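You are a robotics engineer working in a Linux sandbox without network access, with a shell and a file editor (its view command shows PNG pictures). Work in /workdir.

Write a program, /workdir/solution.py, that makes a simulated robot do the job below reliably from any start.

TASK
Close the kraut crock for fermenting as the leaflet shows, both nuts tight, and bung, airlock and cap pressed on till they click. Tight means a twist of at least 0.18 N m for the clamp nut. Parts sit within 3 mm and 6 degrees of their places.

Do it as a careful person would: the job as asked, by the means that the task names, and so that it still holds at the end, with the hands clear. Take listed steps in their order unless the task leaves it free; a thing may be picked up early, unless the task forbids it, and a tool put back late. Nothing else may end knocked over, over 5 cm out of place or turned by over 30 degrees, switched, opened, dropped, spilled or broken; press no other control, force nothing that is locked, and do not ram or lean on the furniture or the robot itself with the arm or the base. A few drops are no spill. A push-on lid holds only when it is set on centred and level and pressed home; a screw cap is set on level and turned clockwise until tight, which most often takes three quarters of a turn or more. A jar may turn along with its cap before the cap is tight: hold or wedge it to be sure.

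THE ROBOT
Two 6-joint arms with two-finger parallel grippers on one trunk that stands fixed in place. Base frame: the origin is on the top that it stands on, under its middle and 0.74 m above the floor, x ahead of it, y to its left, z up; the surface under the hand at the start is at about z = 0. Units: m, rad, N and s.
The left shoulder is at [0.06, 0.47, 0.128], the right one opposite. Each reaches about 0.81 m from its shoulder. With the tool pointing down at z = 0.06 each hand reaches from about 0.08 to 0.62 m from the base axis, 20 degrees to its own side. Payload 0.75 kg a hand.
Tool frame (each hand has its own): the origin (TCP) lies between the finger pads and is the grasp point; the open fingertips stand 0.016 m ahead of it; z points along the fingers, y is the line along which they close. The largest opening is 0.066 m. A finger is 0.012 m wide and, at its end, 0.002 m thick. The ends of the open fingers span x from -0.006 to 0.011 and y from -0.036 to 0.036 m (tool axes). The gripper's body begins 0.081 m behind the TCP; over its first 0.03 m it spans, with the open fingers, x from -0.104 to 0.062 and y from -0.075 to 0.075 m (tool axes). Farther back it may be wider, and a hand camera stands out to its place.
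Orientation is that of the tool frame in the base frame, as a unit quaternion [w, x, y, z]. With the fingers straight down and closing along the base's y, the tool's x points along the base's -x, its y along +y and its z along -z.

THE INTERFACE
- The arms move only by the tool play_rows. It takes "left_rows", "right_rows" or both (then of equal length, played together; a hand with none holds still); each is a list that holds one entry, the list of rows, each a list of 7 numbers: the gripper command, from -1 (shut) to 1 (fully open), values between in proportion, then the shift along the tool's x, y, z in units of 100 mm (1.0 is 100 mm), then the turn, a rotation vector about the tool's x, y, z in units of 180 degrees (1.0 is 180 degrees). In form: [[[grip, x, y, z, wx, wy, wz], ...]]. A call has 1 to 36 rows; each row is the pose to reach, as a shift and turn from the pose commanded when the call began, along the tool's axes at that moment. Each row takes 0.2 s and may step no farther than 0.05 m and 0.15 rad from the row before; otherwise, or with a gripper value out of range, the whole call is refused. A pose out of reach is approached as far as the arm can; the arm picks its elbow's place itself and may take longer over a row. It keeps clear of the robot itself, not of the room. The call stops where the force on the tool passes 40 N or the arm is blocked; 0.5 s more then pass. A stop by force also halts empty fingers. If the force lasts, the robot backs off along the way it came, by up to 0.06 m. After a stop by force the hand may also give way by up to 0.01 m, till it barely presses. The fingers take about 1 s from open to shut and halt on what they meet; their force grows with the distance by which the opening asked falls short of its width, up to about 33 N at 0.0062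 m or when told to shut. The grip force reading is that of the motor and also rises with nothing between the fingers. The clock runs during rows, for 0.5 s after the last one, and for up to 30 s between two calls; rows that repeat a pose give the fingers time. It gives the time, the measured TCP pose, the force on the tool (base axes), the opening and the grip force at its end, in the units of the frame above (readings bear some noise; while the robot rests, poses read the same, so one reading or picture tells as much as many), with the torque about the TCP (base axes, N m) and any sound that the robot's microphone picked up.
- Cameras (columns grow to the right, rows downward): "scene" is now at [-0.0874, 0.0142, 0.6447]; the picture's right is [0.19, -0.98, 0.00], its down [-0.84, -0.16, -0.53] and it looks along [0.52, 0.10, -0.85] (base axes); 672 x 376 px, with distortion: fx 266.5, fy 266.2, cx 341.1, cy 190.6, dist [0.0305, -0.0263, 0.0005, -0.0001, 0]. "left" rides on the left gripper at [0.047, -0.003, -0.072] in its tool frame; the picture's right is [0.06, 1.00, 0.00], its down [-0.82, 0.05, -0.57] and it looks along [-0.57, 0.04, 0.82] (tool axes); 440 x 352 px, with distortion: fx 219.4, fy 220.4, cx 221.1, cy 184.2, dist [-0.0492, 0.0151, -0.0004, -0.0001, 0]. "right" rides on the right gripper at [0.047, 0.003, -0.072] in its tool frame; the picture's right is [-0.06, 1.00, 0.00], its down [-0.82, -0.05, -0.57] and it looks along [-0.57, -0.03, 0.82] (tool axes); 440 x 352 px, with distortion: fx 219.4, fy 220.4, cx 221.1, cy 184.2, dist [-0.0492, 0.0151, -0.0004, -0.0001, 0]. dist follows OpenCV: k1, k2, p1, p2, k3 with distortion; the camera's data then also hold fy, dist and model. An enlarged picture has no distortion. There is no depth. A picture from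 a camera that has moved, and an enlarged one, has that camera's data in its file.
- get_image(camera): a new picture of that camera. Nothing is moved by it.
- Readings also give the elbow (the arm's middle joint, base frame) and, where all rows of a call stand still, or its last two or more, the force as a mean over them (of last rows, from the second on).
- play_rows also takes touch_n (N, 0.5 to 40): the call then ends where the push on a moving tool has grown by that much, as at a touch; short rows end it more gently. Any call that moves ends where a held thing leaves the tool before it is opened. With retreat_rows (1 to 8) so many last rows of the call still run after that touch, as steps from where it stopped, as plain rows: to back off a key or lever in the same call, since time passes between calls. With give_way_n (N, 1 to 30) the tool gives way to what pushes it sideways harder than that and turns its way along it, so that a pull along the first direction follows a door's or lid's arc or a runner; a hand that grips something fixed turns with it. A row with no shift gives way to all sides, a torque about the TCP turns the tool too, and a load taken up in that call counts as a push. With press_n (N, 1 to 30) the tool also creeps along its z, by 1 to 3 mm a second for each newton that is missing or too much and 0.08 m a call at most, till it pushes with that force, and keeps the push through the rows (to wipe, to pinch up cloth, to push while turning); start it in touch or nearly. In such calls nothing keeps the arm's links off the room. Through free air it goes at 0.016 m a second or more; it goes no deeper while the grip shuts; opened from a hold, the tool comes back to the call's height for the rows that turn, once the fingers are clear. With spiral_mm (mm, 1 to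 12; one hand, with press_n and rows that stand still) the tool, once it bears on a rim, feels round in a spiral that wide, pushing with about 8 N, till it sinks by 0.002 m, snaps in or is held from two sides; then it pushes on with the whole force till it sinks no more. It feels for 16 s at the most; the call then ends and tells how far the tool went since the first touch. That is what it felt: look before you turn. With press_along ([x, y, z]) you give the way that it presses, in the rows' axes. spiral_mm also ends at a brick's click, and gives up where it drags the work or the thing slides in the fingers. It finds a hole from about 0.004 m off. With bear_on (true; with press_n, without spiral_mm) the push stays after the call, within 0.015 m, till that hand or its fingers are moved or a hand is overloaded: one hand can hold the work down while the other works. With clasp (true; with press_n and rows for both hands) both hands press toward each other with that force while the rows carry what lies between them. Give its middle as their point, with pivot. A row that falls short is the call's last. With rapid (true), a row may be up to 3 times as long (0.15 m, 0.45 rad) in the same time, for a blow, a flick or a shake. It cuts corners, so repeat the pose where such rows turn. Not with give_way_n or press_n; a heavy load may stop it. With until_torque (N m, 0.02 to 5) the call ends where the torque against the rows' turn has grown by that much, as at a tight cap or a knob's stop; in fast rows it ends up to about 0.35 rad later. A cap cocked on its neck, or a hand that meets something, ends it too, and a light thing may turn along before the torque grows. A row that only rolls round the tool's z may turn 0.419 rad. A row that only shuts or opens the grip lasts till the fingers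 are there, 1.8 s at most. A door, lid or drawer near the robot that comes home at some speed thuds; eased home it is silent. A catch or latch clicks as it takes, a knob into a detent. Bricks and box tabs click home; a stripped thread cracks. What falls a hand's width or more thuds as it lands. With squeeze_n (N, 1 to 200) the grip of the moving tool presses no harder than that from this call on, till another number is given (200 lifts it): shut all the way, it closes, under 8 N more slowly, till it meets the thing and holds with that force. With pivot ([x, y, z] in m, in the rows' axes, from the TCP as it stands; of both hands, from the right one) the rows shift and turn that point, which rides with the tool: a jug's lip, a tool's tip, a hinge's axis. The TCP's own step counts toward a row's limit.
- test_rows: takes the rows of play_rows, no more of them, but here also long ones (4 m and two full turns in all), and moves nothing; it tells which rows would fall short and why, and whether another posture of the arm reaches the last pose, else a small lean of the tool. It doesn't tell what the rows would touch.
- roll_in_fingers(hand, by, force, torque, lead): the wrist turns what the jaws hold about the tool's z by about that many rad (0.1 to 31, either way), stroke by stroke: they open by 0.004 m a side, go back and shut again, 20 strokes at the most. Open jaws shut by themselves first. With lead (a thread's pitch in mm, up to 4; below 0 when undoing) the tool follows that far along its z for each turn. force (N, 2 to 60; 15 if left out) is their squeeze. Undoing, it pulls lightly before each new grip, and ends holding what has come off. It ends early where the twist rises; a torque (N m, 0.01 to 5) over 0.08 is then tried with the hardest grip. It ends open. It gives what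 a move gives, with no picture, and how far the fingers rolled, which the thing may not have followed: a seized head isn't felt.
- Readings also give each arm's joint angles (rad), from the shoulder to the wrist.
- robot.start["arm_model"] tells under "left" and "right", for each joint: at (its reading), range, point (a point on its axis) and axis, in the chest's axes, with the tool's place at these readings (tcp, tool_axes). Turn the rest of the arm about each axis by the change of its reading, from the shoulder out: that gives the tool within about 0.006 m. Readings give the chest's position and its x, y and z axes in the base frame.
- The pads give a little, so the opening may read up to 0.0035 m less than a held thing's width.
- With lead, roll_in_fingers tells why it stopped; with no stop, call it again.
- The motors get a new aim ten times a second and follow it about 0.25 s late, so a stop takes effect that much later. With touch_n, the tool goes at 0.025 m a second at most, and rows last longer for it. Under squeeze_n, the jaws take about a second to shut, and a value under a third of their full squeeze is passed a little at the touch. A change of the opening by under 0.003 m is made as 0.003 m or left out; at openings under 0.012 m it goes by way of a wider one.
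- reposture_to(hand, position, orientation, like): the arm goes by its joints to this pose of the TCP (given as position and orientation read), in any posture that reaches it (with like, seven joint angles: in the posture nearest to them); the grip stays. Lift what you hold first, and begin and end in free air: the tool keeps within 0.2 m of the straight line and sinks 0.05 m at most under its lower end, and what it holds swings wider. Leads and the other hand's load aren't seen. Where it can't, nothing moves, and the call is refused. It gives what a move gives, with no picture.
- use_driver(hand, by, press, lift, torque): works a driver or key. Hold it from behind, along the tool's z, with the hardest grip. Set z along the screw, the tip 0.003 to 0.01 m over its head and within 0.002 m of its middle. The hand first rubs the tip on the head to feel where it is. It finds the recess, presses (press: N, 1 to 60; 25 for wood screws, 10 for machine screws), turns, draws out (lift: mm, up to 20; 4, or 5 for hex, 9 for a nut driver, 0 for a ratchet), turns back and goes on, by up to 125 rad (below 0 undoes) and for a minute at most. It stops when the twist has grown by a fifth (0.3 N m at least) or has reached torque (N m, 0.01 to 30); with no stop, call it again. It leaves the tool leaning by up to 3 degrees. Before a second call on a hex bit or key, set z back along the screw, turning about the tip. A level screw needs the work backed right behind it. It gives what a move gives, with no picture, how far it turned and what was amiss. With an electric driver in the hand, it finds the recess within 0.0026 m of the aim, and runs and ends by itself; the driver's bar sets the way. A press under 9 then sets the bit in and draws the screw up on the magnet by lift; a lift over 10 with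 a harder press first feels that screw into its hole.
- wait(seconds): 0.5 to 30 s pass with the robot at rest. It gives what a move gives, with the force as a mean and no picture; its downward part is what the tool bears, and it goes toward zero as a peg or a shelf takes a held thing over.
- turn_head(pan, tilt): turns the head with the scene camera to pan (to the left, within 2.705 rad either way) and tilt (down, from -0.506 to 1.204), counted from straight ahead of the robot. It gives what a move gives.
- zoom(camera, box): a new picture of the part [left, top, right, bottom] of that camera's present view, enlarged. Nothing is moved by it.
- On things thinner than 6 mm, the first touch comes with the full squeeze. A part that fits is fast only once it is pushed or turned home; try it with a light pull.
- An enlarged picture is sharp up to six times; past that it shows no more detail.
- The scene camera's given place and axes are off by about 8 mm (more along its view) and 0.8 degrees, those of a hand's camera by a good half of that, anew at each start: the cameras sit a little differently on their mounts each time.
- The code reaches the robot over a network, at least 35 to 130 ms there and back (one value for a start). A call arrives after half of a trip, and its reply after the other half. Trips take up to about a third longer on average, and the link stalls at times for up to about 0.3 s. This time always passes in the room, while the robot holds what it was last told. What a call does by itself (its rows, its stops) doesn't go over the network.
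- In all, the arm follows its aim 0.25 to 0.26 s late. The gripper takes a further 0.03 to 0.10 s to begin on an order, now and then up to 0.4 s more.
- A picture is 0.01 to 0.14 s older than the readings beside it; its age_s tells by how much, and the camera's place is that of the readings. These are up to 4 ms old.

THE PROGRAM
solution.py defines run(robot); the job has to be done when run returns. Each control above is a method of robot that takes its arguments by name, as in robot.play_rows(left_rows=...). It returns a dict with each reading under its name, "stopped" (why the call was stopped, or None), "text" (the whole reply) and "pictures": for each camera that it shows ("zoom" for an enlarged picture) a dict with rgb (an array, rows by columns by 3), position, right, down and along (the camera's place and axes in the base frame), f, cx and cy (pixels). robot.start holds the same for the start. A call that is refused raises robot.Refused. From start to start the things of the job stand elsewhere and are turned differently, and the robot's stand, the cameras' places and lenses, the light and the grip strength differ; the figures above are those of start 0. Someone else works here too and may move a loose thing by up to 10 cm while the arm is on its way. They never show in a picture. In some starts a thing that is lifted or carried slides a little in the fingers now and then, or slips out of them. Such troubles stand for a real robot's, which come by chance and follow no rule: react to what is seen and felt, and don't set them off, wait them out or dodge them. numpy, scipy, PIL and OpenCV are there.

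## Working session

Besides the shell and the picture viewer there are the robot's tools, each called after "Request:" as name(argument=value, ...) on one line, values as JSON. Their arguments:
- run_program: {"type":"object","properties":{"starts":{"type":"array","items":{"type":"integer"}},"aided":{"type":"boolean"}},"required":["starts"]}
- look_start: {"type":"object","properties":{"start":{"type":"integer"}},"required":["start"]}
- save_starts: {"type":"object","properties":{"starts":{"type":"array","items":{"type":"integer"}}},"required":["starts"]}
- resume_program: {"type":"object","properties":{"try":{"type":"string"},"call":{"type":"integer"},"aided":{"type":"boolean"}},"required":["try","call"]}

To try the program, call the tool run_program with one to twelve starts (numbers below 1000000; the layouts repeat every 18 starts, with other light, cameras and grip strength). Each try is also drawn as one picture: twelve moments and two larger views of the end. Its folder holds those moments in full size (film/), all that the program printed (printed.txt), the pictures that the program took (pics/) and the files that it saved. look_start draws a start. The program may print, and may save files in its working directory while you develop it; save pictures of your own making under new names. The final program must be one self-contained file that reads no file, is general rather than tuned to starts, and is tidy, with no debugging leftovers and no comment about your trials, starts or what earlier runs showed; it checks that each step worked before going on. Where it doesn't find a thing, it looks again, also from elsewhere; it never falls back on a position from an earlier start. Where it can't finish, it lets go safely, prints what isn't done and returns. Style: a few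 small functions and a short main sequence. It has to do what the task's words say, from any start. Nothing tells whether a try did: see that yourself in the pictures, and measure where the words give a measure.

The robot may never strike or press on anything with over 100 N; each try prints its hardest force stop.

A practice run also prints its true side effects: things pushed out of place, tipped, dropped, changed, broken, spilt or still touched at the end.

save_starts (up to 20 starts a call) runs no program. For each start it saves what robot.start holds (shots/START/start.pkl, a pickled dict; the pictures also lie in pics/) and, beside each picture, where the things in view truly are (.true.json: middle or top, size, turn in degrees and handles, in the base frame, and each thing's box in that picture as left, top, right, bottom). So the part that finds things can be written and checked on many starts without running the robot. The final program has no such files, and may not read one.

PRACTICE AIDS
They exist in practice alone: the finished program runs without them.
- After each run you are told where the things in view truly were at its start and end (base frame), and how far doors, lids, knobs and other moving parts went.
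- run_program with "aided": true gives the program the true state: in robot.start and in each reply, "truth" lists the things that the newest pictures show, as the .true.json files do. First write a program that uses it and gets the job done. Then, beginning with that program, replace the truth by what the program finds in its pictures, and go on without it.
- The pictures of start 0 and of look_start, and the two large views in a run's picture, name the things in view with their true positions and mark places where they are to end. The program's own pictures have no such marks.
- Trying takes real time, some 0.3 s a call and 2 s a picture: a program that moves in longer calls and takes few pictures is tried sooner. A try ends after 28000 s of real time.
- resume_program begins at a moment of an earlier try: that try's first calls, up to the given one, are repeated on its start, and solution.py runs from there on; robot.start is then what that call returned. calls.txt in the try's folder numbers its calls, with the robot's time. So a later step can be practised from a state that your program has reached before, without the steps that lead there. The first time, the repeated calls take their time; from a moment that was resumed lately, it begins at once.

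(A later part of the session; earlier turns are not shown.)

```bash
cd /workdir && ls && wc -l src/*.py && cat src/e_arm.py
```

```text
build.py
dev
mont.py
notes.txt
pics
plot.py
runs
shots
solution.py
src
start0
tmp
   81 src/a_geometry.py
  124 src/b_shapes.py
  207 src/c_vision.py
  306 src/d_parts.py
  273 src/e_arm.py
  237 src/f_plan.py
  168 src/g_handling.py
  252 src/h_fitting.py
  109 src/i_nuts.py
  129 src/z_main.py
 1886 total
# ---------------------------------------------------------------- the arms

STICTION = np.array([2.5, 18, 6, 4, 6, 4]) / 1000
DITHER = np.array([5, 0, 12, 8, 12, 8]) / 1000
SAG = np.array([0, -10, -6, 0, 0, 0]) / 1000
SAG_WHEN_STRETCHED = np.array([0, -23, 0, 0, 0, 0]) / 1000
STIFFNESS = np.array([200, 150, 280, 120, 120, 13])
WIDEST = 0.066


def pointing(position, yaw=0.0, lean=0.0, toward=None):
    """Tool pose that points down, leaning so that the fingers point toward an azimuth."""
    toward = yaw if toward is None else toward
    return frame(position) @ spin('z', toward) @ spin('y', -lean) @ spin('z', yaw - toward) @ spin('y', np.pi)


@dataclass
class Ear:
    """Counts the push fits that were heard going home, less those heard coming loose."""
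    fits: int = 0

    def listen(self, reply):
        heard = str(reply.get('heard'))
        self.fits += heard.count('snap') - heard.count('pop')


class Arm(Camera):
    """Joint angles q are those read by the motors; poses are true ones, as far as calibrated."""

    def __init__(self, robot, side, ear):
        self.robot, self.side, self.sign, self.ear = robot, side, 1 if side == 'left' else -1, ear
        model = robot.start['arm_model'][side]
        shoulder, elbow, wrist, tcp = np.array([*(model['point'][j] for j in (1, 3, 5)), model['tcp']])
        self.shoulder = shoulder + robot.start['chest position']
        self.upper, self.fore, self.hand = norm(elbow - shoulder), norm(wrist - elbow), norm(tcp - wrist)
        self.crook = np.arccos((elbow - shoulder)[2] / self.upper) - model['at'][1]
        self.low, self.high = np.array([[-1.32, -1.7, 0.72, -2.2, 0.3, -2.92], [1.32, 1.17, 2.95, 2.2, 2.12, 2.92]])
        self.errors, self.mount_error, self.sightings = np.zeros(18), np.zeros(6), []
        self.read(robot.start)
        self.lens = Picture(robot.start['pictures'][side], None)
        self.mount = inv(self.forward(self.q)) @ camera_pose(robot.start['pictures'][side])
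        self.aim, self.sag, self.grip, self.load = self.q, np.zeros(6), 1.0, None
        self.troubled, self.failures, self.trim = False, [], np.eye(4)

    def forearm(self, q):
        return (frame(self.shoulder) @ spin('z', q[..., 0]) @ spin('y', q[..., 1] + self.crook) @ up(self.upper)
                @ spin('y', q[..., 2] - self.crook))

    def forward(self, q):
        return (self.forearm(q) @ up(self.fore) @ spin('z', q[..., 3]) @ spin('y', q[..., 4]) @ spin('z', q[..., 5])
                @ up(self.hand))

    def inverse(self, pose, least_bend=0.0):
        x, y, z = np.moveaxis(pose[..., :3, 3] - self.hand * pose[..., :3, 2] - self.shoulder, -1, 0)
        cosine = (x * x + y * y + z * z - self.upper ** 2 - self.fore ** 2) / (2 * self.upper * self.fore)
        swing, bend = np.arctan2(y, x), np.arccos(np.clip(cosine, -1, np.cos(least_bend)))
        lift = np.arctan2(np.hypot(x, y), z) - np.arctan2(self.fore * np.sin(bend), self.upper + self.fore * np.cos(bend))
        r = spin('y', -lift - bend) @ spin('z', -swing) @ pose
        return np.stack([swing, lift - self.crook, bend + self.crook, np.arctan2(r[..., 1, 2], r[..., 0, 2]),
                         tilt(r), np.arctan2(r[..., 2, 1], -r[..., 2, 0])], -1)

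    def tool_at(self, q, errors=None):
        errors = self.errors if errors is None else errors
        return self.trim @ nudge(errors[6:12]) @ self.forward(q + errors[:6])

    def camera_at(self, q, errors=None):
        errors = self.errors if errors is None else errors
        return self.tool_at(q, errors) @ nudge_about(self.mount[:3, 3], errors[12:]) @ self.mount

    def joints_for(self, pose):
        return self.inverse(inv(self.trim @ nudge(self.errors[6:12])) @ pose, 0.35 + self.errors[2]) - self.errors[:6]

    def slack(self, q):
        """How far the joints are inside their useful range."""
        return np.minimum(q - self.low, self.high - q).min(-1)

    def holding(self, q):
        """The aim that holds the joints at q against gravity."""
        return q + SAG + SAG_WHEN_STRETCHED * np.sin(q[..., 1:2] + self.crook) + self.sag

    def learn_sag(self, error):
        self.sag = np.clip(self.sag + error, -0.015, 0.015)

    @property
    def tool(self):
        return self.tool_at(self.q)

    def read(self, reply):
        w, x, y, z = reply[self.side + '_orientation']
        self.q = self.inverse(frame(reply[self.side + '_position'], Rotation.from_quat([x, y, z, w]).as_rotvec()))
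        self.opening, self.reply = reply[self.side + '_grip_width'], reply
        self.ear.listen(reply)

    def rows(self, path, start):
        steps = twist(inv(self.forward(start)) @ self.forward(np.array(path))) * np.repeat([10, 1 / np.pi], 3)
        for before, turn in zip(steps[:-1, 3:], steps[1:, 3:]):
            if norm(turn - before) > 1:
                turn -= 2 * unit(turn)
        return {self.side + '_rows': [[[self.grip, *step] for step in steps.tolist()]]}

    def play(self, path, **options):
        """Plays joint aims as rows. Tells whether they all ran; any stop but one on torque is trouble."""
        path = self.between([self.aim, *path])
        for first in range(0, len(path), 20):
            piece = path[first:first + 20]
            self.read(self.robot.play_rows(**self.rows(piece, self.aim), **options))
            stop = self.reply['stopped']
            self.aim = self.q if stop else piece[-1]
            if stop and 'torque grew' in stop:
                return False
            if stop or abs(self.aim - self.q).max() > 0.2 or "robot's body" in self.reply['text']:
                self.anchor(self.holding(self.q))
                raise Trouble(f'the arm was held up: {stop or "it fell short"}')
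        return True

    def between(self, waypoints, pace=1.0):
        """Joint aims through the waypoints, close enough to be rows."""
        path = []
        for a, b in zip(waypoints, waypoints[1:]):
            poses = self.forward(np.linspace(a, b, 9))
            steps = twist(inv(poses[:-1]) @ poses[1:])
            count = 8 * max(norm(steps[:, :3]).max() / 0.04, norm(steps[:, 3:]).max() / 0.13) / pace
            path += list(np.linspace(a, b, int(count) + 2)[1:])
        return path

    def can_follow(self, waypoints):
        """Asks the robot whether this way keeps clear of its own body."""
        path = self.between(waypoints)
        path = path[::-1][::len(path) // 30 + 1][::-1]
        return 'every row is in reach' in self.robot.test_rows(**self.rows(path, self.aim))['text']

    def anchor(self, aim):
        """Commands an aim close by outright, so that later rows count from a known pose."""
        pose = self.forward(aim)
        with contextlib.suppress(self.robot.Refused):
            self.read(self.robot.reposture_to(hand=self.side, position=pose[:3, 3].tolist(),
                                              orientation=np.roll(Rotation.from_matrix(pose[:3, :3]).as_quat(), 1).tolist(),
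                                              like=np.insert(aim, 2, 0).tolist()))
            self.aim = aim

    def follow(self, path, free=True, **options):
        """Takes the joints along a path, drawing each against its friction; in free air it learns their sag."""
        path = np.array([self.q, *path])
        ways, mark = np.zeros_like(path), self.q
        for i, q in enumerate(path[1:], 1):
            moved = abs(q - mark) > 0.002
            ways[i], mark = np.where(moved, np.sign(q - mark), ways[i - 1]), np.where(moved, q, mark)
        aims = (self.holding(path) + STICTION * ways)[1:]
        done = self.play([*aims, aims[-1]], **options)
        if done and free:
            self.learn_sag(0.5 * (path[-1] - self.q) * abs(ways[-1]))
        return done

    def line(self, goal, step=0.01, **options):
        """Takes the tool straight to a pose."""
        start = self.tool
        way = twist(inv(start) @ goal)
        count = int(max(norm(way[:3]) / step, norm(way[3:]) / 0.08)) + 1
        return self.follow(self.joints_for(start @ nudge(np.outer(np.arange(1, count + 1) / count, way))), **options)

    def shoulder_still(self, goal):
        """Joints that reach the goal's position with the shoulder, the stickiest joint, left where it is."""
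        q = self.joints_for(goal)
        slopes = twist(inv(goal) @ self.tool_at(q + np.eye(6) * 1e-4)).T * 1e4 / spread(0.2, 0.6)[:, None]
        lag = self.q[1] - q[1]
        return q + np.insert(np.linalg.lstsq(np.delete(slopes, 1, 1), -slopes[:, 1] * lag, None)[0], 1, lag)

    def settle(self, goal, within=0.5, point=(0, 0, 0)):
        """Brings a point of the tool within some mm of its goal, shaking the joints free of their friction."""
        for attempt in range(5):
            for _ in range(1 if attempt else 3):
                if abs(self.joints_for(goal)[1] - self.q[1]) > (0.014 if attempt else 0.009):
                    self.line(goal)
            error = apply(goal, np.array(point)) - apply(self.tool, np.array(point))
            if norm(error * (1, 1, 0.4)) < within * MM and norm(twist(inv(goal) @ self.tool)[3:]) < 0.03:
                return
            q = self.shoulder_still(goal)
            aim = frame(apply(goal, np.array(point)) - apply(self.tool_at(q), np.array(point))) @ goal
            q = self.shoulder_still(aim)
            if attempt:
                self.learn_sag(0.6 * (self.shoulder_still(frame(error) @ aim) - q))
            self.play([self.holding(q) + DITHER * share for share in (*(-0.82) ** np.arange(13), 0, 0)])

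    def swung(self, pose, height):
        """The pose as the shoulder alone would lift it by a height."""
        return self.tool_at(self.joints_for(pose) - np.eye(6)[1] * height / norm((pose[:3, 3] - self.shoulder)[:2]))

    def lower(self, depth):
        """Lets the tool down, or till it bears lightly, by the shoulder alone: the other joints stay as settled."""
        lever = norm((self.tool[:3, 3] - self.shoulder)[:2])
        goal = self.q[1] + depth / lever
        for _ in range(30):
            level, left = self.holding(self.q)[1] + STICTION[1], goal - self.q[1]
            aim = level + min(left, 0.016)
            if left < 0.0005 / lever or self.aim[1] > level + min(0.024, 0.008 + 0.036 * lever):
                return
            lifts = np.linspace(self.aim[1], max(aim, self.aim[1] + np.clip(left, 0.003, 0.008)), 4)[[1, 2, 3, 3]]
            try:
                self.play([np.r_[self.aim[0], lift, self.aim[2:]] for lift in lifts])
            except Trouble:
                return

    def come_down(self, goal, within, point=(0, 0, 0)):
        self.settle(self.swung(goal, 0.003), within, point)
        self.lower(apply(self.tool, np.array(point))[2] - apply(goal, np.array(point))[2])

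    def relax(self):
        self.play([self.holding(self.q)] * 2)

    def press(self, goal, force, point):
        """Aims at a pose and so far beyond it that a point of the tool presses straight down with a force."""
        q = self.joints_for(goal)
        heights = (self.tool_at(q + np.eye(7, 6, -1) * 1e-4) @ np.r_[point, 1])[:, 2]
        torques = force * (heights[0] - heights[1:]) * 1e4
        aim = self.holding(q) + torques / STIFFNESS + STICTION * np.tanh(torques)
        self.play(([] if force else self.between([self.aim, aim], 0.1)) + [aim] * 3)

    def open(self, width):
        self.grip = float(np.clip(2 * width / WIDEST - 1, -1, 1))
        self.play([self.aim])

    def close(self, force):
        self.grip = -1.0
        self.play([self.aim], squeeze_n=force)

    @property
    def viewpoint(self):
        return self.camera_at(self.q)

    def shoot(self, box):
        return Picture(self.robot.zoom(camera=self.side, box=box)['pictures']['zoom'], self.viewpoint)

    def masked(self, picture):
        picture.hide_behind(fingers(FINGERS, self.tool, self.opening))
        return picture

    def overview(self):
        return [self.masked(self.whole())]

    def calibrate_mount(self):
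        """Finds how the camera sits, from the fingers' outlines at two openings."""
        views = []
        for self.grip in (0.0, 1.0):
            self.play([self.aim])
            views.append((self.whole(), self.tool, self.opening))
        result = fit([view[0] for view in views],
                     lambda x: [fingers(FINGER_TIPS, tool @ inv(nudge_about(self.mount[:3, 3], x)), opening)
                                for _, tool, opening in views], spread(4, 0.4), (14, 10, 6, 4, 2, 2))
        self.errors[12:] = self.mount_error = result.x

    def calibrate_joints(self, picture, landmarks):
        """Adds where the landmarks show the camera to be, and solves for the joints' offsets anew."""
        def seen_from(x):
            return [(shape, picture.pose @ inv(picture.pose @ nudge(x)) @ pose) for shape, pose in landmarks]

        rolls = np.outer(np.arange(-8, 9, 2) * DEG, np.eye(6)[5])
        best, (du, dv) = search(picture, [seen_from(x) for x in rolls], 42 if len(self.sightings) < 3 else 14)
        start = rolls[best] + np.array([0, 0, 0, dv, -du, 0]) * 0.85 / picture.f
        result = fit([picture], lambda x: [seen_from(x)], spread(15, 4), (12, 10, 8, 5, 3, 2, 2), start)
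        if result.quality() < 0.5 or result.matched.sum() < 60:
            return
        weights = np.linalg.cholesky(inv(9 * result.covariance + np.diag(spread(0.7, 0.2) ** 2))).T
        self.sightings.append((self.q, inv(picture.pose @ nudge(result.x)), weights))
        qs, measured, weights = map(np.array, zip(*self.sightings))
        prior, sigma = np.r_[np.zeros(12), self.mount_error], np.r_[[2 * DEG] * 6, spread([10, 10, 2], [0.3, 0.3, 1]), spread(1, 0.3)]

        def misfit(errors):
            seen = weights @ twist(measured @ self.camera_at(qs, errors))[..., None]
            return np.r_[seen.ravel(), (errors - prior) / sigma]

        self.errors = least_squares(misfit, self.errors, x_scale=sigma, loss='soft_l1', f_scale=2).x
```

```bash
cd /workdir && cat src/h_fitting.py src/z_main.py
```

```text
# ---------------------------------------------------------------- fitting parts

HOME = (2.6, 2.5, 5)


@dataclass
class Seat:
    """A place on another part. What goes there may touch from entry mm above it, and is let go drop mm above it.

    It has gone in if it lies no more than leeway (mm) aside and short, and sits right if its misfit is within the limits.
    """
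    on: Part
    offset: np.ndarray
    entry: float
    drop: float = 0
    limits: tuple = (2.6, 2.5, 4.5)
    leeway: tuple = (2.5, 3)

    @property
    def pose(self):
        return self.on.pose @ self.offset

    def target(self, bench, part):
        poses = twins(part.kind, self.pose @ up(self.drop * MM))
        return Target(poses, (self.entry - self.drop + 14) * MM, bench.head.viewpoint[:3, 3])


def swayed(picture, part, pose, pads):
    """The pose, of those turned a little about the finger pads, that fits a picture best.

    The seal droops from the pads; the cup swings between them.
    """
    turns = itertools.product(np.arange(-12, 13, 1.5), (0, -3, 3, -6, 6))
    poses = [pads @ frame(turn=np.multiply((a, b, 0) if part.kind == 'seal' else (b / 2, a, 0), DEG)) @ inv(pads) @ pose
             for a, b in turns]
    return poses[search(picture, [[(part.shape, pose)] for pose in poses], 4)[0]]


def sight(bench, arm, part, seat):
    """Fits a part and the crock to close-ups from the hand and the head at once, and trims the arm to agree.

    Gives the poses of the part and of its seat.
    """
    held, parts = part is arm.load, bench.assembly(but=part)
    middle = apply(arm.tool @ part.in_hand if held else part.pose, part.shape.middle)
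    top = apply(bench.crock.pose, np.array([0, 0, 0.13]))
    part.sunk = part.kind == 'stone' and middle[2] < 0.115
    near = arm.masked(arm.close_up(middle, max(part.shape.radius, 0.06)))
    far = bench.head.close_up((middle + top) / 2, 0.09)
    far.hide_behind(fingers(FINGERS, arm.tool, arm.opening) + [(HAND, arm.tool)], 8)

    def shift(picture, bodies):
        return measure(picture, [bodies], frame(top), 0.008, spread([8, 8, 0.1], [0.01, 0.01, 2]))[0][0] @ inv(bodies[0][1])

    if held:
        measure_load(arm, near.with_hidden([p.body for p in parts]))
    pose = arm.tool @ part.in_hand if held else part.pose
    bench.move_crock(bench.crock_motion(far.with_hidden([(part.shape, pose)]), parts, 0.008, 15)[0])
    pose = pose if held else part.pose
    if part.kind == 'lid':
        view = shift(near, [(part.shape, pose)]) @ inv(shift(far, [(part.shape, pose)]))
    else:
        view = shift(near.with_hidden([(part.shape, pose)]), [p.body for p in parts])
    if not held:
        pose = measure_one(near, part.shape, [view @ pose], 0.008 if part.sunk else 0.005, spread([3, 3, 1], 2))[0]
    basis = arm.tool @ frame(PAD) if held else frame(middle)
    if held and part.kind in ('seal', 'cup'):
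        pose = view @ swayed(far.with_hidden([p.body for p in parts]), part, inv(view) @ pose, inv(view) @ basis)

    def poses(x):
        """The view from the hand, the part in that view, and the poses of the crock's parts."""
        return [nudge_about(top, x[0]) @ view, basis @ nudge(x[1]) @ inv(basis) @ pose,
                *[nudge_about(top, x[2]) @ nudge_about(p.middle, y) @ p.pose for p, y in zip(parts, x[3:])]]

    def scene(x):
        view, pose, *others = poses(x.reshape(-1, 6))
        bodies = [(p.shape, pose) for p, pose in zip([part] + parts, [inv(view) @ pose] + others)]
        return [[(shape, view @ pose) for shape, pose in bodies], bodies]

    play = {'crock': spread(0.005, 0.004), 'grid': spread([1, 1, 0.5], 0.4), 'stone': spread([1, 1, 0.5], [0.4, 0.4, 1])}
    sway = 0.3 if part.kind in ('bung', 'bell') else [2, 3, 3]
    sigma = [spread([2, 2, 0.7], [0.4, 0.4, 1]), spread([2, 0.5, 1], sway) if held else spread(3, 3),
             spread([2, 2, 0.01], [0.01, 0.01, 1]), *[play.get(p.kind, spread(0.5, 0.4)) for p in parts]]
    result = fit([near, far], scene, np.ravel(sigma), (5, 3, 2, 2))
    own = np.arange(len(result.matched)) % (len(parts) + 1) == 0
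    if result.quality(~own) < 0.4:
        raise Trouble('the crock is not where it was')
    if result.quality(own) < (0.1 if held else 0.25):
        raise Trouble(f'the {part.kind} is not seen at the crock')
    view, pose, *others = poses(result.x.reshape(-1, 6))
    if held:
        part.in_hand = inv(arm.tool) @ pose
    arm.trim = inv(view) @ arm.trim
    bench.move_crock(others[0] @ inv(bench.crock.pose))
    return inv(view) @ pose, others[parts.index(seat.on)] @ seat.offset


def sits(bench, arm, part, seat, limits):
    """Looks at a part that has been let go, and tells whether its misfit is within limits."""
    arm.open(max(HANDLES[part.kind].opening, CLEAR_VIEW) * MM)
    part.pose, part.fitted = seat.pose, False
    try:
        part.pose, seated = sight(bench, arm, part, seat)
    except Trouble:
        part.forget()
        raise
    part.fitted = all(np.less(misfit(part, part.pose, seated), limits))
    if part.fitted:
        part.stand_at(np.r_[part.middle[:2], apply(seated, part.shape.middle)[2]])
    return part.fitted


def check(bench, arm, part, seat, limits):
    if not sits(bench, arm, part, seat, limits):
        raise Trouble(f'the {part.kind} does not sit right')


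def reach_seat(bench, part, seat):
    """Takes an empty hand over a part that lies about its seat. Gives the arm and its grasp in the seat's frame."""
    planner, target = Planner(bench, part), seat.target(bench, part)
    side, twin, grasp = cheapest(planner.costs(target), f'reach the {part.kind}')
    approach(bench, bench.arms[side], up(max(target.hover, 0.035)) @ target.poses[twin] @ planner.grasps[grasp], CLEAR_VIEW)
    return bench.arms[side], twins(part.kind, np.eye(4))[twin] @ planner.grasps[grasp]


def sits_already(bench, part, seat):
    """If the part lies about its seat, looks at it from above."""
    if part.jammed or not all(np.less(misfit(part, part.pose, seat.pose), (6, 10, 12))):
        return False
    return sits(bench, reach_seat(bench, part, seat)[0], part, seat, seat.limits)


def hover(bench, arm, seat, twin, height, within, clearance=3):
    """Brings the held part by sight to a clearance from which lowering centres it at a height (mm) over its seat."""
    part = arm.load
    for _ in range(3):
        pose, seated = sight(bench, arm, part, seat)
        goal = arm.swung(up(height * MM) @ seated @ twin @ inv(part.in_hand), clearance * MM)
        aside = norm((goal @ part.in_hand - pose)[:2, 3])
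        if misfit(part, part.in_hand, part.planned)[2] > 20 or arm.slack(arm.joints_for(goal)) < -0.16:
            raise Trouble(f'the {part.kind} has shifted too far in the fingers')
        arm.settle(goal, within, part.in_hand[:3, 3])
        if aside < 4 * within * MM:
            break
    return seated @ twin


def height_over(arm, seated):
    return (inv(seated) @ arm.tool @ arm.load.in_hand)[2, 3]


def enter(bench, part, seat):
    """Takes a part a little way into its seat. Gives the arm, the part's turn on the seat and its seated pose."""
    target, depth = seat.target(bench, part), max(seat.drop, seat.entry - 6)
    arm, part.at_crock = fetch(bench, part, target), True
    twin = twins(part.kind, np.eye(4))[carry(bench, arm, target)]
    for _ in range(4):
        hover(bench, arm, seat, twin, seat.entry + 5, 2.5)
        seated = hover(bench, arm, seat, twin, seat.entry, 0.4)
        arm.lower(height_over(arm, seated) - depth * MM)
        pose, seated = sight(bench, arm, part, seat)
        if all(np.less(misfit(part, pose, seated @ up(depth * MM)), (*seat.leeway, 5))):
            return arm, twin, seated @ twin
        arm.line(up(0.012) @ arm.tool)
    raise Trouble(f'the {part.kind} does not go in')


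def set_in(bench, part, seat):
    """Sets a part on its seat, unless it sits there. The cup, which would topple, is pushed home before it is let go."""
    if sits_already(bench, part, seat):
        return
    arm, twin, seated = enter(bench, part, seat)
    if part.kind == 'cup':
        press_home(bench, arm, part, seated @ inv(part.in_hand), part.in_hand[:3, 3])
    else:
        let_down(bench, arm, seat, twin, seated)
    let_go(arm, relax=part.kind != 'cup')
    check(bench, arm, part, seat, seat.limits)


def let_down(bench, arm, seat, twin, seated):
    """Lowers the held part the rest of the way. The lid's holes run on the studs; other parts are lined up anew."""
    part = arm.load
    loose = part.kind in ('grid', 'stone')
    if loose or part.kind == 'lid':
        arm.line(up(0.011 * loose) @ seated @ inv(part.in_hand), step=0.004, free=loose)
    for _ in range(4):
        if loose:
            seated = hover(bench, arm, seat, twin, 1, 0.5, 6)
        arm.lower(height_over(arm, seated) - seat.drop * MM)
        if not loose or misfit(part, *sight(bench, arm, part, seat))[0] < 1.2:
            return


def press_home(bench, arm, part, goal, point):
    """Presses ever harder until there is a click. It eases off short of a pull, which would draw the bung."""
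    with contextlib.suppress(Trouble):
        for force in (0, 4, 8, 12, 16, 20, 26):
            arm.press(goal, force, point)
            if force and bench.clicked(part):
                break
        arm.press(goal, 2, point)


def press_top(bench, part, seat):
    """Presses on a part's top with the fingertips, which straddle the bung's hole. Gives the arm."""
    leans, opening = np.arange(-40, 41, 5) * DEG, 16 * (part.kind == 'bung')
    tips = np.c_[3.2 - 5 * np.tanh(np.sin(leans) / 0.05), leans * 0, leans * 0 + 16] * MM
    tools = up(2 * part.shape.middle[2]) @ ROUND[:, None] @ spin('y', np.pi - leans) @ frame(-tips)
    target, terrain = Target(seat.pose[None], 0.02, bench.head.viewpoint[:3, 3]), Terrain(bench.bodies([part]))
    costs = np.array([target.costs(arm, seat.pose @ tools, terrain, Handle((), opening, opening)) for arm in bench.arms])
    side, turn, lean = cheapest(costs, f'press on the {part.kind}')
    arm, tool, tip = bench.arms[side], tools[turn, lean], tips[lean]
    approach(bench, arm, up(0.03) @ seat.pose @ tool, CLEAR_VIEW)
    check(bench, arm, part, seat, seat.limits)
    arm.open(opening * MM)
    arm.line(up(0.016) @ seat.pose @ tool)
    arm.settle(up(0.012) @ seat.pose @ tool, 0.8, tip)
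    press_home(bench, arm, part, seat.pose @ tool, tip)
    arm.line(up(0.035) @ seat.pose @ tool)
    return arm


def press_gripped(bench, part, seat):
    """Grips a part where it sits, which keeps it upright, and presses it down. Gives the arm."""
    (arm, grasp), handle = reach_seat(bench, part, seat), HANDLES[part.kind]
    check(bench, arm, part, seat, seat.limits)
    arm.line(up(0.005) @ seat.pose @ grasp)
    arm.come_down(seat.pose @ grasp, 0.5, PAD)
    arm.close(handle.force)
    press_home(bench, arm, part, arm.tool, PAD)
    arm.open(handle.opening * MM)
    arm.line(up(0.035) @ seat.pose @ grasp)
    return arm


def press_on(bench, part, seat):
    """Sets a part on its seat and presses it till it and all beneath it have clicked, unless they have."""
    if part.fitted and bench.clicked(part):
        return
    set_in(bench, part, seat)
    for count in range(4):
        if not bench.clicked(part) or (count == 0 and part.kind != 'cup'):
            gripped = part.kind == 'cup' or (part.kind == 'cap' and count > 0)
            arm = (press_gripped if gripped else press_top)(bench, part, seat)
            check(bench, arm, part, seat, HOME if bench.clicked(part) else seat.limits)
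    if not bench.clicked(part):
        part.fitted, part.jammed = False, True
        raise Trouble(f'the {part.kind} did not click')
    bench.ear.fits = PUSH_FITS[part.kind]


# ---------------------------------------------------------------- the job

# Tool positions (y toward the arm's side) with yaw, lean and the lean's azimuth, from the arm's own azimuth.
LOOKOUTS = [((0.28, 0.28, 0.25), 0.0, 0.1, 0.0), ((0.22, 0.12, 0.25), -1.0, 0.15, -0.8),
            ((0.38, 0.12, 0.25), 1.1, 0.3, 0.3), ((0.47, 0.03, 0.27), 0.0, 0.65, 0.0),
            ((0.30, 0.10, 0.24), 2.4, 0.45, 1.2), ((0.36, 0.16, 0.22), -2.3, 0.45, -1.3)]
FAR_LOOKOUTS = [((0.48, 0.30, 0.22), 1.2, 0.1, 0.0), ((0.45, 0.16, 0.25), 0.0, 0.3, 0.0)]
TRIES = 12


def lookouts(arm, places=LOOKOUTS):
    for position, yaw, lean, toward in places:
        position = np.multiply(position, (1, arm.sign, 1))
        azimuth = np.arctan2(*(position - arm.shoulder)[1::-1])
        yield arm.joints_for(pointing(position, azimuth - arm.sign * yaw, lean, azimuth - arm.sign * toward))


def parking(arm):
    return arm.inverse(pointing(arm.shoulder + (0.24, 0, 0.12)))


def get_ready(robot):
    """Finds the things from the head, and calibrates both arms against them."""
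    ear = Ear()
    arms = [Arm(robot, side, ear) for side in ('left', 'right')]
    for arm in arms:
        arm.play([parking(arm)])
        arm.anchor(arm.aim)
        arm.calibrate_mount()
    bench = Bench(Head(robot), arms)
    bench.take_stock()
    for arm in arms:
        for q in lookouts(arm):
            arm.play([q, q])
            arm.calibrate_joints(arm.overview()[0], [part.body for part in bench.known(bench.named('leaflet'))])
            if len(arm.sightings) > 2:
                bench.spot(arm, bench.parts)
        arm.play([parking(arm)])
    return bench


def look_about(bench, part):
    """Searches the table for a part with the hands' cameras."""
    for arm in bench.arms:
        for q in lookouts(arm, LOOKOUTS + FAR_LOOKOUTS):
            if part.pose is None:
                with contextlib.suppress(Trouble):
                    travel(bench, arm, q)
                bench.spot(arm, [part])
        park(bench, [arm])
    if part.pose is None:
        part.not_at = ()
        raise Trouble(f'the {part.kind} is not to be found')


def survey(bench, part, seat):
    """With the hands empty and out of the way, looks the table over, and searches for the part if need be."""
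    clear_hands(bench)
    if bench.crock.pose is None:
        look_about(bench, bench.crock)
    bench.follow_crock()
    bench.refresh()
    if part.pose is None and part.at_crock:
        bench.find_on_crock(part, seat)
    if part.pose is None:
        look_about(bench, part)


def attempt(bench, step, *details):
    """Carries a step out, starting afresh after trouble."""
    for arm in bench.arms:
        arm.failures.clear()
    for _ in range(TRIES):
        try:
            return step(bench, *details)
        except Exception as trouble:
            print(f'trying again: {trouble}')
            for arm in bench.arms:
                arm.troubled = abs(arm.q - parking(arm)).max() > 0.1
                arm.failures += [arm.tool] * int(arm.troubled)
    raise Trouble('too many tries')


def fit_part(bench, how, part, seat, *details):
    survey(bench, part, seat)
    how(bench, part, seat, *details)


def leaflet_steps(bench):
    """The steps in the leaflet's order: name, how it is done, part, seat and further details."""
    crock, grid, stone, other_stone, seal, lid, nut, other_nut, bung, cup, bell, cap = bench.named(
        'crock', 'grid', 'stone', 'seal', 'lid', 'nut', 'bung', 'cup', 'bell', 'cap')
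    half, other_half = (Seat(crock, up(0.0784) @ spin('z', turn), 42, 0.5, (2.4, 2.5, 5)) for turn in (0, np.pi))
    stud, other_stud = (Seat(crock, frame((x * MM, 0, 0.1405)), 8.2, 0, (2, 2, 8)) for x in (STUD, -STUD))
    socket = Seat(bung, up(0.006), 17, 0, (2.6, 7, 8))
    return [('set the grid in', set_in, grid, Seat(crock, up(0.0746), 45.5)),
            ('set the first stone in', set_in, stone, half),
            ('set the second stone in', set_in, other_stone, other_half),
            ('check the first stone', set_in, stone, half),
            ('check the second stone', set_in, other_stone, other_half),
            ('lay the seal on', set_in, seal, Seat(crock, up(0.115), 5, 2.8, (2.2, 1.6, 1.6), (1.1, 3.7))),
            ('set the lid on', set_in, lid, Seat(crock, up(0.1233), 25.4, 0, (2.4, 1.5, 2))),
            ('start the first nut', run_down, nut, stud, 0.8),
            ('run the second nut down', run_down, other_nut, other_stud, 0),
            ('run the first nut down', run_down, nut, stud, 0),
            ('tighten the first nut', tighten, nut, stud),
            ('tighten the second nut', tighten, other_nut, other_stud),
            ('check the first nut', tighten, nut, stud),
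            ('press the bung in', press_on, bung, Seat(lid, up(0.0145), 11, 4, (5, 7, 12))),
            ('press the airlock in', press_on, cup, socket),
            ('set the bell in', set_in, bell, Seat(cup, up(0.025), 34, 26, (2.8, 2.5, 6))),
            ('check the airlock', press_on, cup, socket),
            ('press the cap on', press_on, cap, Seat(cup, up(0.052), 7, 4, (2.6, 7, 8), (2.5, 1.5)))]


def run(robot):
    try:
        bench = get_ready(robot)
    except (Trouble, robot.Refused) as trouble:
        print(f'nothing is done: {trouble}')
        return
    steps = leaflet_steps(bench)
    with contextlib.suppress(Trouble):
        while steps:
            attempt(bench, fit_part, *steps[0][1:])
            steps.pop(0)
    with contextlib.suppress(Trouble):
        attempt(bench, clear_hands)
    print('not done: ' + ', '.join(step[0] for step in steps) if steps else 'the crock is closed')
```

```bash
cd /workdir && cat src/i_nuts.py src/f_plan.py
```

```text
# ---------------------------------------------------------------- the nuts

TURN = 2 * np.pi
FREE_TURNS, ALL_TURNS = 5.9, 6.35
TIGHT, WRIST_DRAG = 0.18, 0.05
NUT_GRIP = up(0.0105)


def reach_nut(bench, nut, seat, wanted):
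    """Takes a hand over the nut. Gives it and the tool poses (nut's frame) of its best clockwise stroke, up to a length."""
    nut.pose = seat.pose @ up(nut.pose[2, 3] - seat.pose[2, 3])
    terrain, leans = Terrain(bench.bodies([nut])), np.arange(-45, 46, 5) * DEG
    pads = PAD * np.where(leans[:, None] == 0, (0, 1, 1), 1)
    tools = ROUND[::-1, None] @ NUT_GRIP @ spin('y', np.pi - leans) @ frame(-pads)
    costs = np.array([reach_costs(arm, nut.pose @ tools, terrain, HANDLES['nut'], 0.02) for arm in bench.arms])
    windows = (np.arange(36)[:, None] + np.arange(wanted // 10 + 1)) % 36
    extra = np.minimum(costs - 3 * leans ** 2, 9)[:, windows]
    lengths = (extra < max(1.2, extra[:, :, :4].max(2).min() + 0.3)).cumprod(2).sum(2)
    if extra[:, :, :4].max(2).min() > 8:
        raise Trouble('no room to turn the nut')
    merits = (lengths - 1) * np.exp(-abs(leans) / 0.35 - 0.3 * extra[:, :, :4].mean(2))
    side, first, lean = np.unravel_index(merits.argmax(), merits.shape)
    arm, stroke = bench.arms[side], tools[windows[first, :lengths[side, first, lean]], lean]
    approach(bench, arm, up(0.02) @ nut.pose @ stroke[0], HANDLES['nut'].opening)
    return arm, stroke


def upright(tool):
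    return tilt(tool) > np.pi - 0.06


def sweep(arm, axis, angle, shift=(0, 0, 0), **options):
    """Turns the hand about an upright axis, with a shift; an upright hand only rolls. Gives the torque then felt."""
    shares = np.linspace(0, 1, int(abs(angle) / 0.17) + 2)
    path = arm.joints_for(frame(np.outer(shares, shift)) @ axis @ spin('z', shares * angle) @ inv(axis) @ arm.tool)
    if upright(arm.tool):
        path = arm.q + np.outer(shares, -angle * np.eye(6)[5])
    done = arm.follow(arm.between([*path, path[-1], path[-1]], 1.1), free=False, **options)
    return -arm.forward(arm.q)[:3, 2] @ arm.reply[arm.side + '_moment'] if done else np.inf


def find_nut(bench, arm, nut, seat):
    """Measures how high the nut stands over its seat at the foot of the stud (mm)."""
    pose, seated = sight(bench, arm, nut, seat)
    aside, above, turned = misfit(nut, pose, seated)
    if aside > 2.5 or turned > 10:
        if above > -1.5 and nut.pose[2, 3] > seated[2, 3] - 1.5 * MM:
            nut.pose, nut.fitted, nut.turns = pose, False, 0
            raise Trouble('the nut is not on its stud')
        above = (nut.pose[2, 3] - seated[2, 3]) / MM
    nut.pose = seated @ up(above * MM)
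    return (nut.pose[2, 3] - LID_TOP) / MM


def turn_nut(arm, nut, stroke, angles, home, **options):
    """Grips the nut, turns it clockwise by one angle after another, and lets go. Gives the torques felt.

    The hand draws toward the nut's home meanwhile, so that many strokes don't walk the crock across the table.
    """
    start = nut.pose @ stroke[0]
    arm.settle(start, 0.6, (inv(stroke[0]) @ NUT_GRIP)[:3, 3])
    arm.close(200)
    if not holds(arm, nut):
        raise Trouble('missed the nut')
    back = np.clip(0.35 * (home - nut.middle)[:2], -0.006, 0.006) / len(angles)
    torques = [sweep(arm, nut.pose, -angle, (*back, -angle / TURN * MM), **options) for angle in angles]
    turn = inv(nut.pose) @ arm.tool @ inv(start) @ nut.pose
    angle = (0.3 - np.arctan2(turn[1, 0], turn[0, 0])) % TURN - 0.3
    nut.turns += max(angle, 0.1) / TURN
    arm.relax()
    arm.open(HANDLES['nut'].opening * MM)
    arm.line(up(0.004 if upright(start) else 0.01) @ arm.tool)
    if np.isinf(torques).any():
        arm.anchor(arm.aim)
    sweep(arm, nut.pose, angle)
    return torques


def run_down(bench, nut, seat, spare):
    """Sets a nut on its stud and turns it down to some spare turns short of the lid, which so stays level."""
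    if not nut.fitted:
        set_in(bench, nut, seat)
    arm, stroke = reach_nut(bench, nut, seat, 310)
    home, longest = nut.middle, (len(stroke) - 1) * 10 * DEG
    for _ in range(90):
        left = max(FREE_TURNS - nut.turns, find_nut(bench, arm, nut, seat) - 2.2) - spare
        if left < 0.03 or nut.turns > 10:
            break
        turn_nut(arm, nut, stroke, [min(left * TURN, longest)], home, until_torque=0.3)
    arm.line(up(0.02) @ arm.tool)
    if left > 0.5:
        nut.turns = 3
        raise Trouble('the nut does not go down')


def tighten(bench, nut, seat):
    """Gives a nut short twists, more than its thread can take, until it has held out against three of them."""
    arm, stroke = reach_nut(bench, nut, seat, 30)
    home, held_out = nut.middle, 0
    for _ in range(30):
        find_nut(bench, arm, nut, seat)
        held_out += max(turn_nut(arm, nut, stroke, [8 * DEG] * 2, home)) > WRIST_DRAG - TIGHT * stroke[0, 2, 2]
        if held_out >= 3 and nut.turns > ALL_TURNS:
            break
    arm.line(up(0.02) @ arm.tool)
    if held_out < 3:
        raise Trouble('the nut does not get tight')


# ---------------------------------------------------------------- planning

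@dataclass
class Handle:
    """Where a part is gripped (mm, its own frame), how wide it reads there, and how far the fingers open."""
    point: tuple
    width: float
    opening: float
    force: float = 30


HANDLES = {
    'grid': Handle((0, 0, 25), 12.6, 28), 'stone': Handle((0, 28, 25), 14.9, 23),
    'seal': Handle((0, 62, 7), 7.8, 20), 'lid': Handle((0, 0, 19.5), 43.1, 60),
    'nut': Handle((0, 0, 9), 26.7, 42), 'bung': Handle((0, 0, 20), 26.6, 44, 12),
    'cup': Handle((0, 0, 48), 31.9, 48), 'bell': Handle((0, 0, 24), 21, 34), 'cap': Handle((0, 0, 8), 38.9, 54),
}
PAD = np.array([0.0025, 0, 0.011])
ROUND = spin('z', np.arange(0, 360, 10) * DEG)
HOVER = 0.045
REGRIP = 0.7
SIDE_WALL = -0.575
STEEPEST = 51 * DEG


def grasps(kind):
    """Tool poses in the part's frame."""
    turns = {'stone': ROUND, 'lid': ROUND, 'seal': ROUND[::18]}.get(kind, ROUND[:1])
    leans = np.arange(-140, 141, 5 if kind == 'cup' else 10) if kind in LYING else np.arange(-50, 51, 10)
    tools = turns[:, None] @ spin('y', np.pi - leans * DEG) @ frame(-PAD)
    return frame(np.array(HANDLES[kind].point) * MM) @ tools.reshape(-1, 4, 4)


def twins(kind, pose):
    """The poses in which the part looks the same."""
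    return pose @ {'stone': ROUND[:1], 'lid': ROUND[::18]}.get(kind, ROUND)


def nearest_twin(kind, pose, other):
    poses = twins(kind, pose)
    return poses[norm(twist(inv(poses) @ other)[:, 3:]).argmin()]


def misfit(part, pose, seated):
    """How far a pose lies aside from and above the seated one (mm), and how far it is turned (degrees)."""
    middle = frame(part.shape.middle)
    error = twist(inv(nearest_twin(part.kind, seated, pose) @ middle) @ pose @ middle) / spread(1, 1)
    return norm(error[:2]), error[2], norm(error[3:] if part.kind in ('stone', 'lid') else error[3:5])


def cloud(*skins):
    return np.vstack([skin.reshape(-1, 3) for skin in skins]) * MM


TIP_CLOUD = cloud(loft(oblong(-12, 16, 1, 18, -22), oblong(-2, 8.5, 0, 2, 16), step=6))
KNUCKLE_CLOUD = cloud(loft(oblong(-24, 30, 2, 27, -68), oblong(-18, 23, 2, 25, -36), step=14))
BODY_CLOUD = cloud(block(-30, 30, 75, -110, -70, 16), block(36, 62, 16, -110, -63, 12),
                   block(-115, -30, 28, -135, -82, 16), block(-40, 40, 40, -240, -110, 22))


class Terrain:
    """Height maps of the things on the table, swollen by a few margins."""
    CORNER, STEP, MARGINS = np.array([-0.3, -0.9]), 0.002, (0, 0.002, 0.008, 0.018)

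    def __init__(self, bodies):
        quads = np.vstack([apply(pose, shape.quads[shape.normals @ pose[2, :3] > 0.01]) for shape, pose in bodies])
        heights, tops = np.zeros((620, 900), np.float32), quads[..., 2].max(1)
        outlines = self.cells(quads)[..., ::-1].astype(np.int32)
        for i in np.argsort(tops):
            cv2.fillConvexPoly(heights, np.ascontiguousarray(outlines[i]), tops[i])
        heights[:, :self.cells(np.array([0, SIDE_WALL]))[1]] = 1
        self.maps = [cv2.dilate(heights + (heights > 0) * np.float32(margin),
                                cv2.getStructuringElement(cv2.MORPH_ELLIPSE, (2 * round(margin / self.STEP) + 1,) * 2))
                     for margin in self.MARGINS]

    def cells(self, points):
        return np.rint((points[..., :2] - self.CORNER) / self.STEP).astype(int).clip(0, (619, 899))

    def crowding(self, poses, points, costs, sag=0.0):
        """For each pose, the cost of the tightest margin that one of the points breaks."""
        moved = points @ poses[:, :3, :3].transpose(0, 2, 1) + poses[:, None, :3, 3]
        i, j = self.cells(moved).transpose(2, 0, 1)
        return np.max([(moved[..., 2] - sag < heights[i, j]).any(1) * cost for heights, cost in zip(self.maps, costs)], 0)

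    def cost(self, arm, q, openings, load=None):
        """How closely postures come to things; 100 or more is a collision."""
        tools = arm.tool_at(q)
        tips, knuckles = (np.vstack([(points + (0, opening / 2, 0)) * (1, side, 1) for side in (1, -1) for opening in openings])
                          for points in (TIP_CLOUD, KNUCKLE_CLOUD))
        cost = self.crowding(tools, tips, (100, 1.5, 0.3, 0.05))
        cost += self.crowding(tools, np.vstack([knuckles, BODY_CLOUD]), (100, 100, 5, 0.4), 0.008)
        cost += self.crowding(arm.forearm(q), cloud(block(-30, 30, 30, 60, 300, 30)), (100, 100, 5, 0.4), 0.01)
        return cost if load is None else cost + self.crowding(tools, load, (100, 100, 1, 0.2), 0.005)


def reach_costs(arm, tools, terrain, handle, hover):
    """The cost of working at each tool pose, coming from hover above it; infinite where it can't be done.

    Poses like those in which the present step has already failed cost more.
    """
    cost, lean = np.full(tools.shape[:-2], np.inf), np.pi - tilt(tools)
    usable = (lean < STEEPEST) & (abs(tools[..., 2, 1]) < 0.36)
    if usable.any():
        q, above = (arm.joints_for(up(height) @ tools[usable]) for height in (0.002, hover))
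        slack = np.minimum(arm.slack(q), arm.slack(above))
        stretch = np.maximum(1 - np.minimum(q, above)[:, 2], 0)
        costs = np.where(slack > 0, 3 * lean[usable] ** 2 + 3 * np.maximum(0.15 - slack, 0) + 0.03 * abs(q[:, 5])
                         + 6 * tools[usable][:, 2, 1] ** 2 + 30 * stretch ** 2, np.inf)
        for failure in arm.failures:
            costs += 2 * np.exp(-norm(twist(inv(failure) @ tools[usable]) / spread(70, 30)) ** 2)
        costs[slack > 0] += terrain.cost(arm, q[slack > 0], (handle.width * MM, handle.opening * MM)) if (slack > 0).any() else 0
        cost[usable] = np.where(costs < 100, costs, np.inf)
    return cost


def cheapest(costs, task):
    if not np.isfinite(costs).any():
        raise Trouble(f'no room to {task}')
    return np.unravel_index(costs.argmin(), costs.shape)


@dataclass
class Target:
    """The poses that a part may be let go at, from how high it comes down, and an eye that is to see it there."""
    poses: np.ndarray
    hover: float = HOVER
    eye: np.ndarray = None

    def costs(self, arm, tools, terrain, handle):
        costs = reach_costs(arm, tools, terrain, handle, self.hover)
        if self.eye is None:
            return costs
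        hand = tools[..., :3, 3] - 0.11 * tools[..., :3, 2] - self.eye
        return 2 * costs + np.exp(-(norm(np.cross(hand, unit(self.poses[0, :3, 3] - self.eye))) / 0.06) ** 2)


@dataclass
class Move:
    cost: float
    arm: Arm
    grasp: np.ndarray
    target: Target


class Planner:
    """Chooses the arm and grasp that take a part to its target, by way of the table if need be."""

    def __init__(self, bench, part, ignoring=()):
        self.arms, self.part, self.terrain = bench.arms, part, Terrain(bench.bodies([part, *ignoring]))
        self.grasps, self.handle = grasps(part.kind), HANDLES[part.kind]

    def costs(self, target):
        """Indexed by arm, pose and grasp."""
        tools = target.poses[:, None] @ self.grasps
        return np.array([target.costs(arm, tools, self.terrain, self.handle) for arm in self.arms])

    def free_spots(self, tilts):
        """Targets on the table with room round them, those nearest to both arms first."""
        spots = np.array([(x, y) for x in np.arange(0.17, 0.47, 0.03) for y in np.arange(-0.3, 0.31, 0.03)])
        for spot in spots[np.argsort(norm((spots - (0.28, 0)) * (1, 1.3)))]:
            poses = np.vstack(self.part.rests(spot, 15 if self.part.kind in LYING else 45))
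            poses = poses[np.isin(np.rint(tilt(poses) / DEG), tilts)]
            for pose in poses[self.terrain.crowding(up(0.001) @ poses, self.part.shape.cloud, (1, 1, 1, 1)) == 0]:
                yield Target(twins(self.part.kind, pose))

    def spot_for_load(self, arm):
        """A target on the table for the held part; one that hangs askew may be stood on its edge to fall flat."""
        part, spots = self.part, list(itertools.islice(self.free_spots((0, 90)), 150))
        for askew, spot in itertools.product((0, 20, -20, 40, -40), spots):
            tools = spot.poses @ inv(part.in_hand) @ nudge_about(PAD, np.eye(6)[4] * askew * DEG)
            tools = up(-np.array([apply(tool @ part.in_hand, part.shape.cloud)[:, 2].min() for tool in tools])) @ tools
            if spot.costs(arm, tools, self.terrain, self.handle).min() < 3:
                return Target(tools @ part.in_hand)
        raise Trouble(f'no place to put the {part.kind} down')

    def picking(self):
        return self.costs(Target(twins(self.part.kind, self.part.pose)))

    def can_pick(self):
        return np.isfinite(self.picking).any()

    def move(self, target, placing, later=0.0):
        """The best move to a target, given the costs of placing by arm and grasp, and of what has to follow."""
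        total = self.picking + placing[:, None]
        arm, twin, grasp = np.unravel_index(total.argmin(), total.shape)
        return Move(total.min() + later, self.arms[arm], twins(self.part.kind, np.eye(4))[twin] @ self.grasps[grasp], target)

    def table_moves(self):
        """Moves to free spots, each with the costs of gripping the part there."""
        for spot in self.free_spots([90 if self.part.kind == 'cup' or tilt(self.part.pose) > 2 else 0]):
            resting = self.costs(spot).min(1)
            yield self.move(spot, resting), resting

    def first_move(self, target):
        ending = self.costs(target).min(1)
        best, least = self.move(target, ending), self.picking.min() + ending.min() + REGRIP
        for count, (move, resting) in enumerate(self.table_moves()):
            if best.cost < least + 0.3 + count * 0.02 or np.isinf(least):
                break
            move.cost += min((resting + ending).min(), 30) + REGRIP
            best = min(best, move, key=lambda m: m.cost)
        if not np.isfinite(best.cost):
            raise Trouble(f'no way to move the {self.part.kind}')
        return best


def raised(arm, q, height, shift):
    """A posture above q, drawn in toward the shoulder as far as that takes."""
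    tool = arm.tool_at(q)
    tool = frame((*shift, max(0, height - tool[2, 3]))) @ tool
    wrist = apply(tool, np.array([0, 0, -arm.hand])) - arm.shoulder
    excess = max(0, norm(wrist[:2]) - np.sqrt(max(0.575 ** 2 - wrist[2] ** 2, 0.01)))
    return arm.joints_for(frame(-excess * unit(wrist * (1, 1, 0))) @ tool).clip(arm.low, arm.high)


def travel(bench, arm, goal):
    """Takes the arm to a posture by the clearest of many ways over the things."""
    held = arm.load
    terrain = Terrain(bench.bodies([held]))
    load = apply(held.in_hand, held.shape.cloud[::len(held.shape.cloud) // 250 + 1]) if held else None
    random, ways = np.random.default_rng(0), [[arm.q, goal]]
    for height, scatter in itertools.product(np.arange(0.1, 0.37, 0.03), (0, 0.03, 0.06)):
        ways.append([arm.q, *[raised(arm, q, height, random.normal(size=2) * scatter) for q in (arm.q, goal)], goal])

    def cost(way):
        path = np.array(arm.between(way, 0.4))
        costs = terrain.cost(arm, path, [arm.opening], load)
        return np.where(costs < 100, costs, 1e4).sum() + len(path) * 0.01

    for way in sorted(ways, key=cost)[:6]:
        if cost(way) < 1e4 and arm.can_follow(way):
            arm.follow(arm.between(way, 0.65 if held else 0.8))
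            return
    raise Trouble('no clear way for the arm')
```

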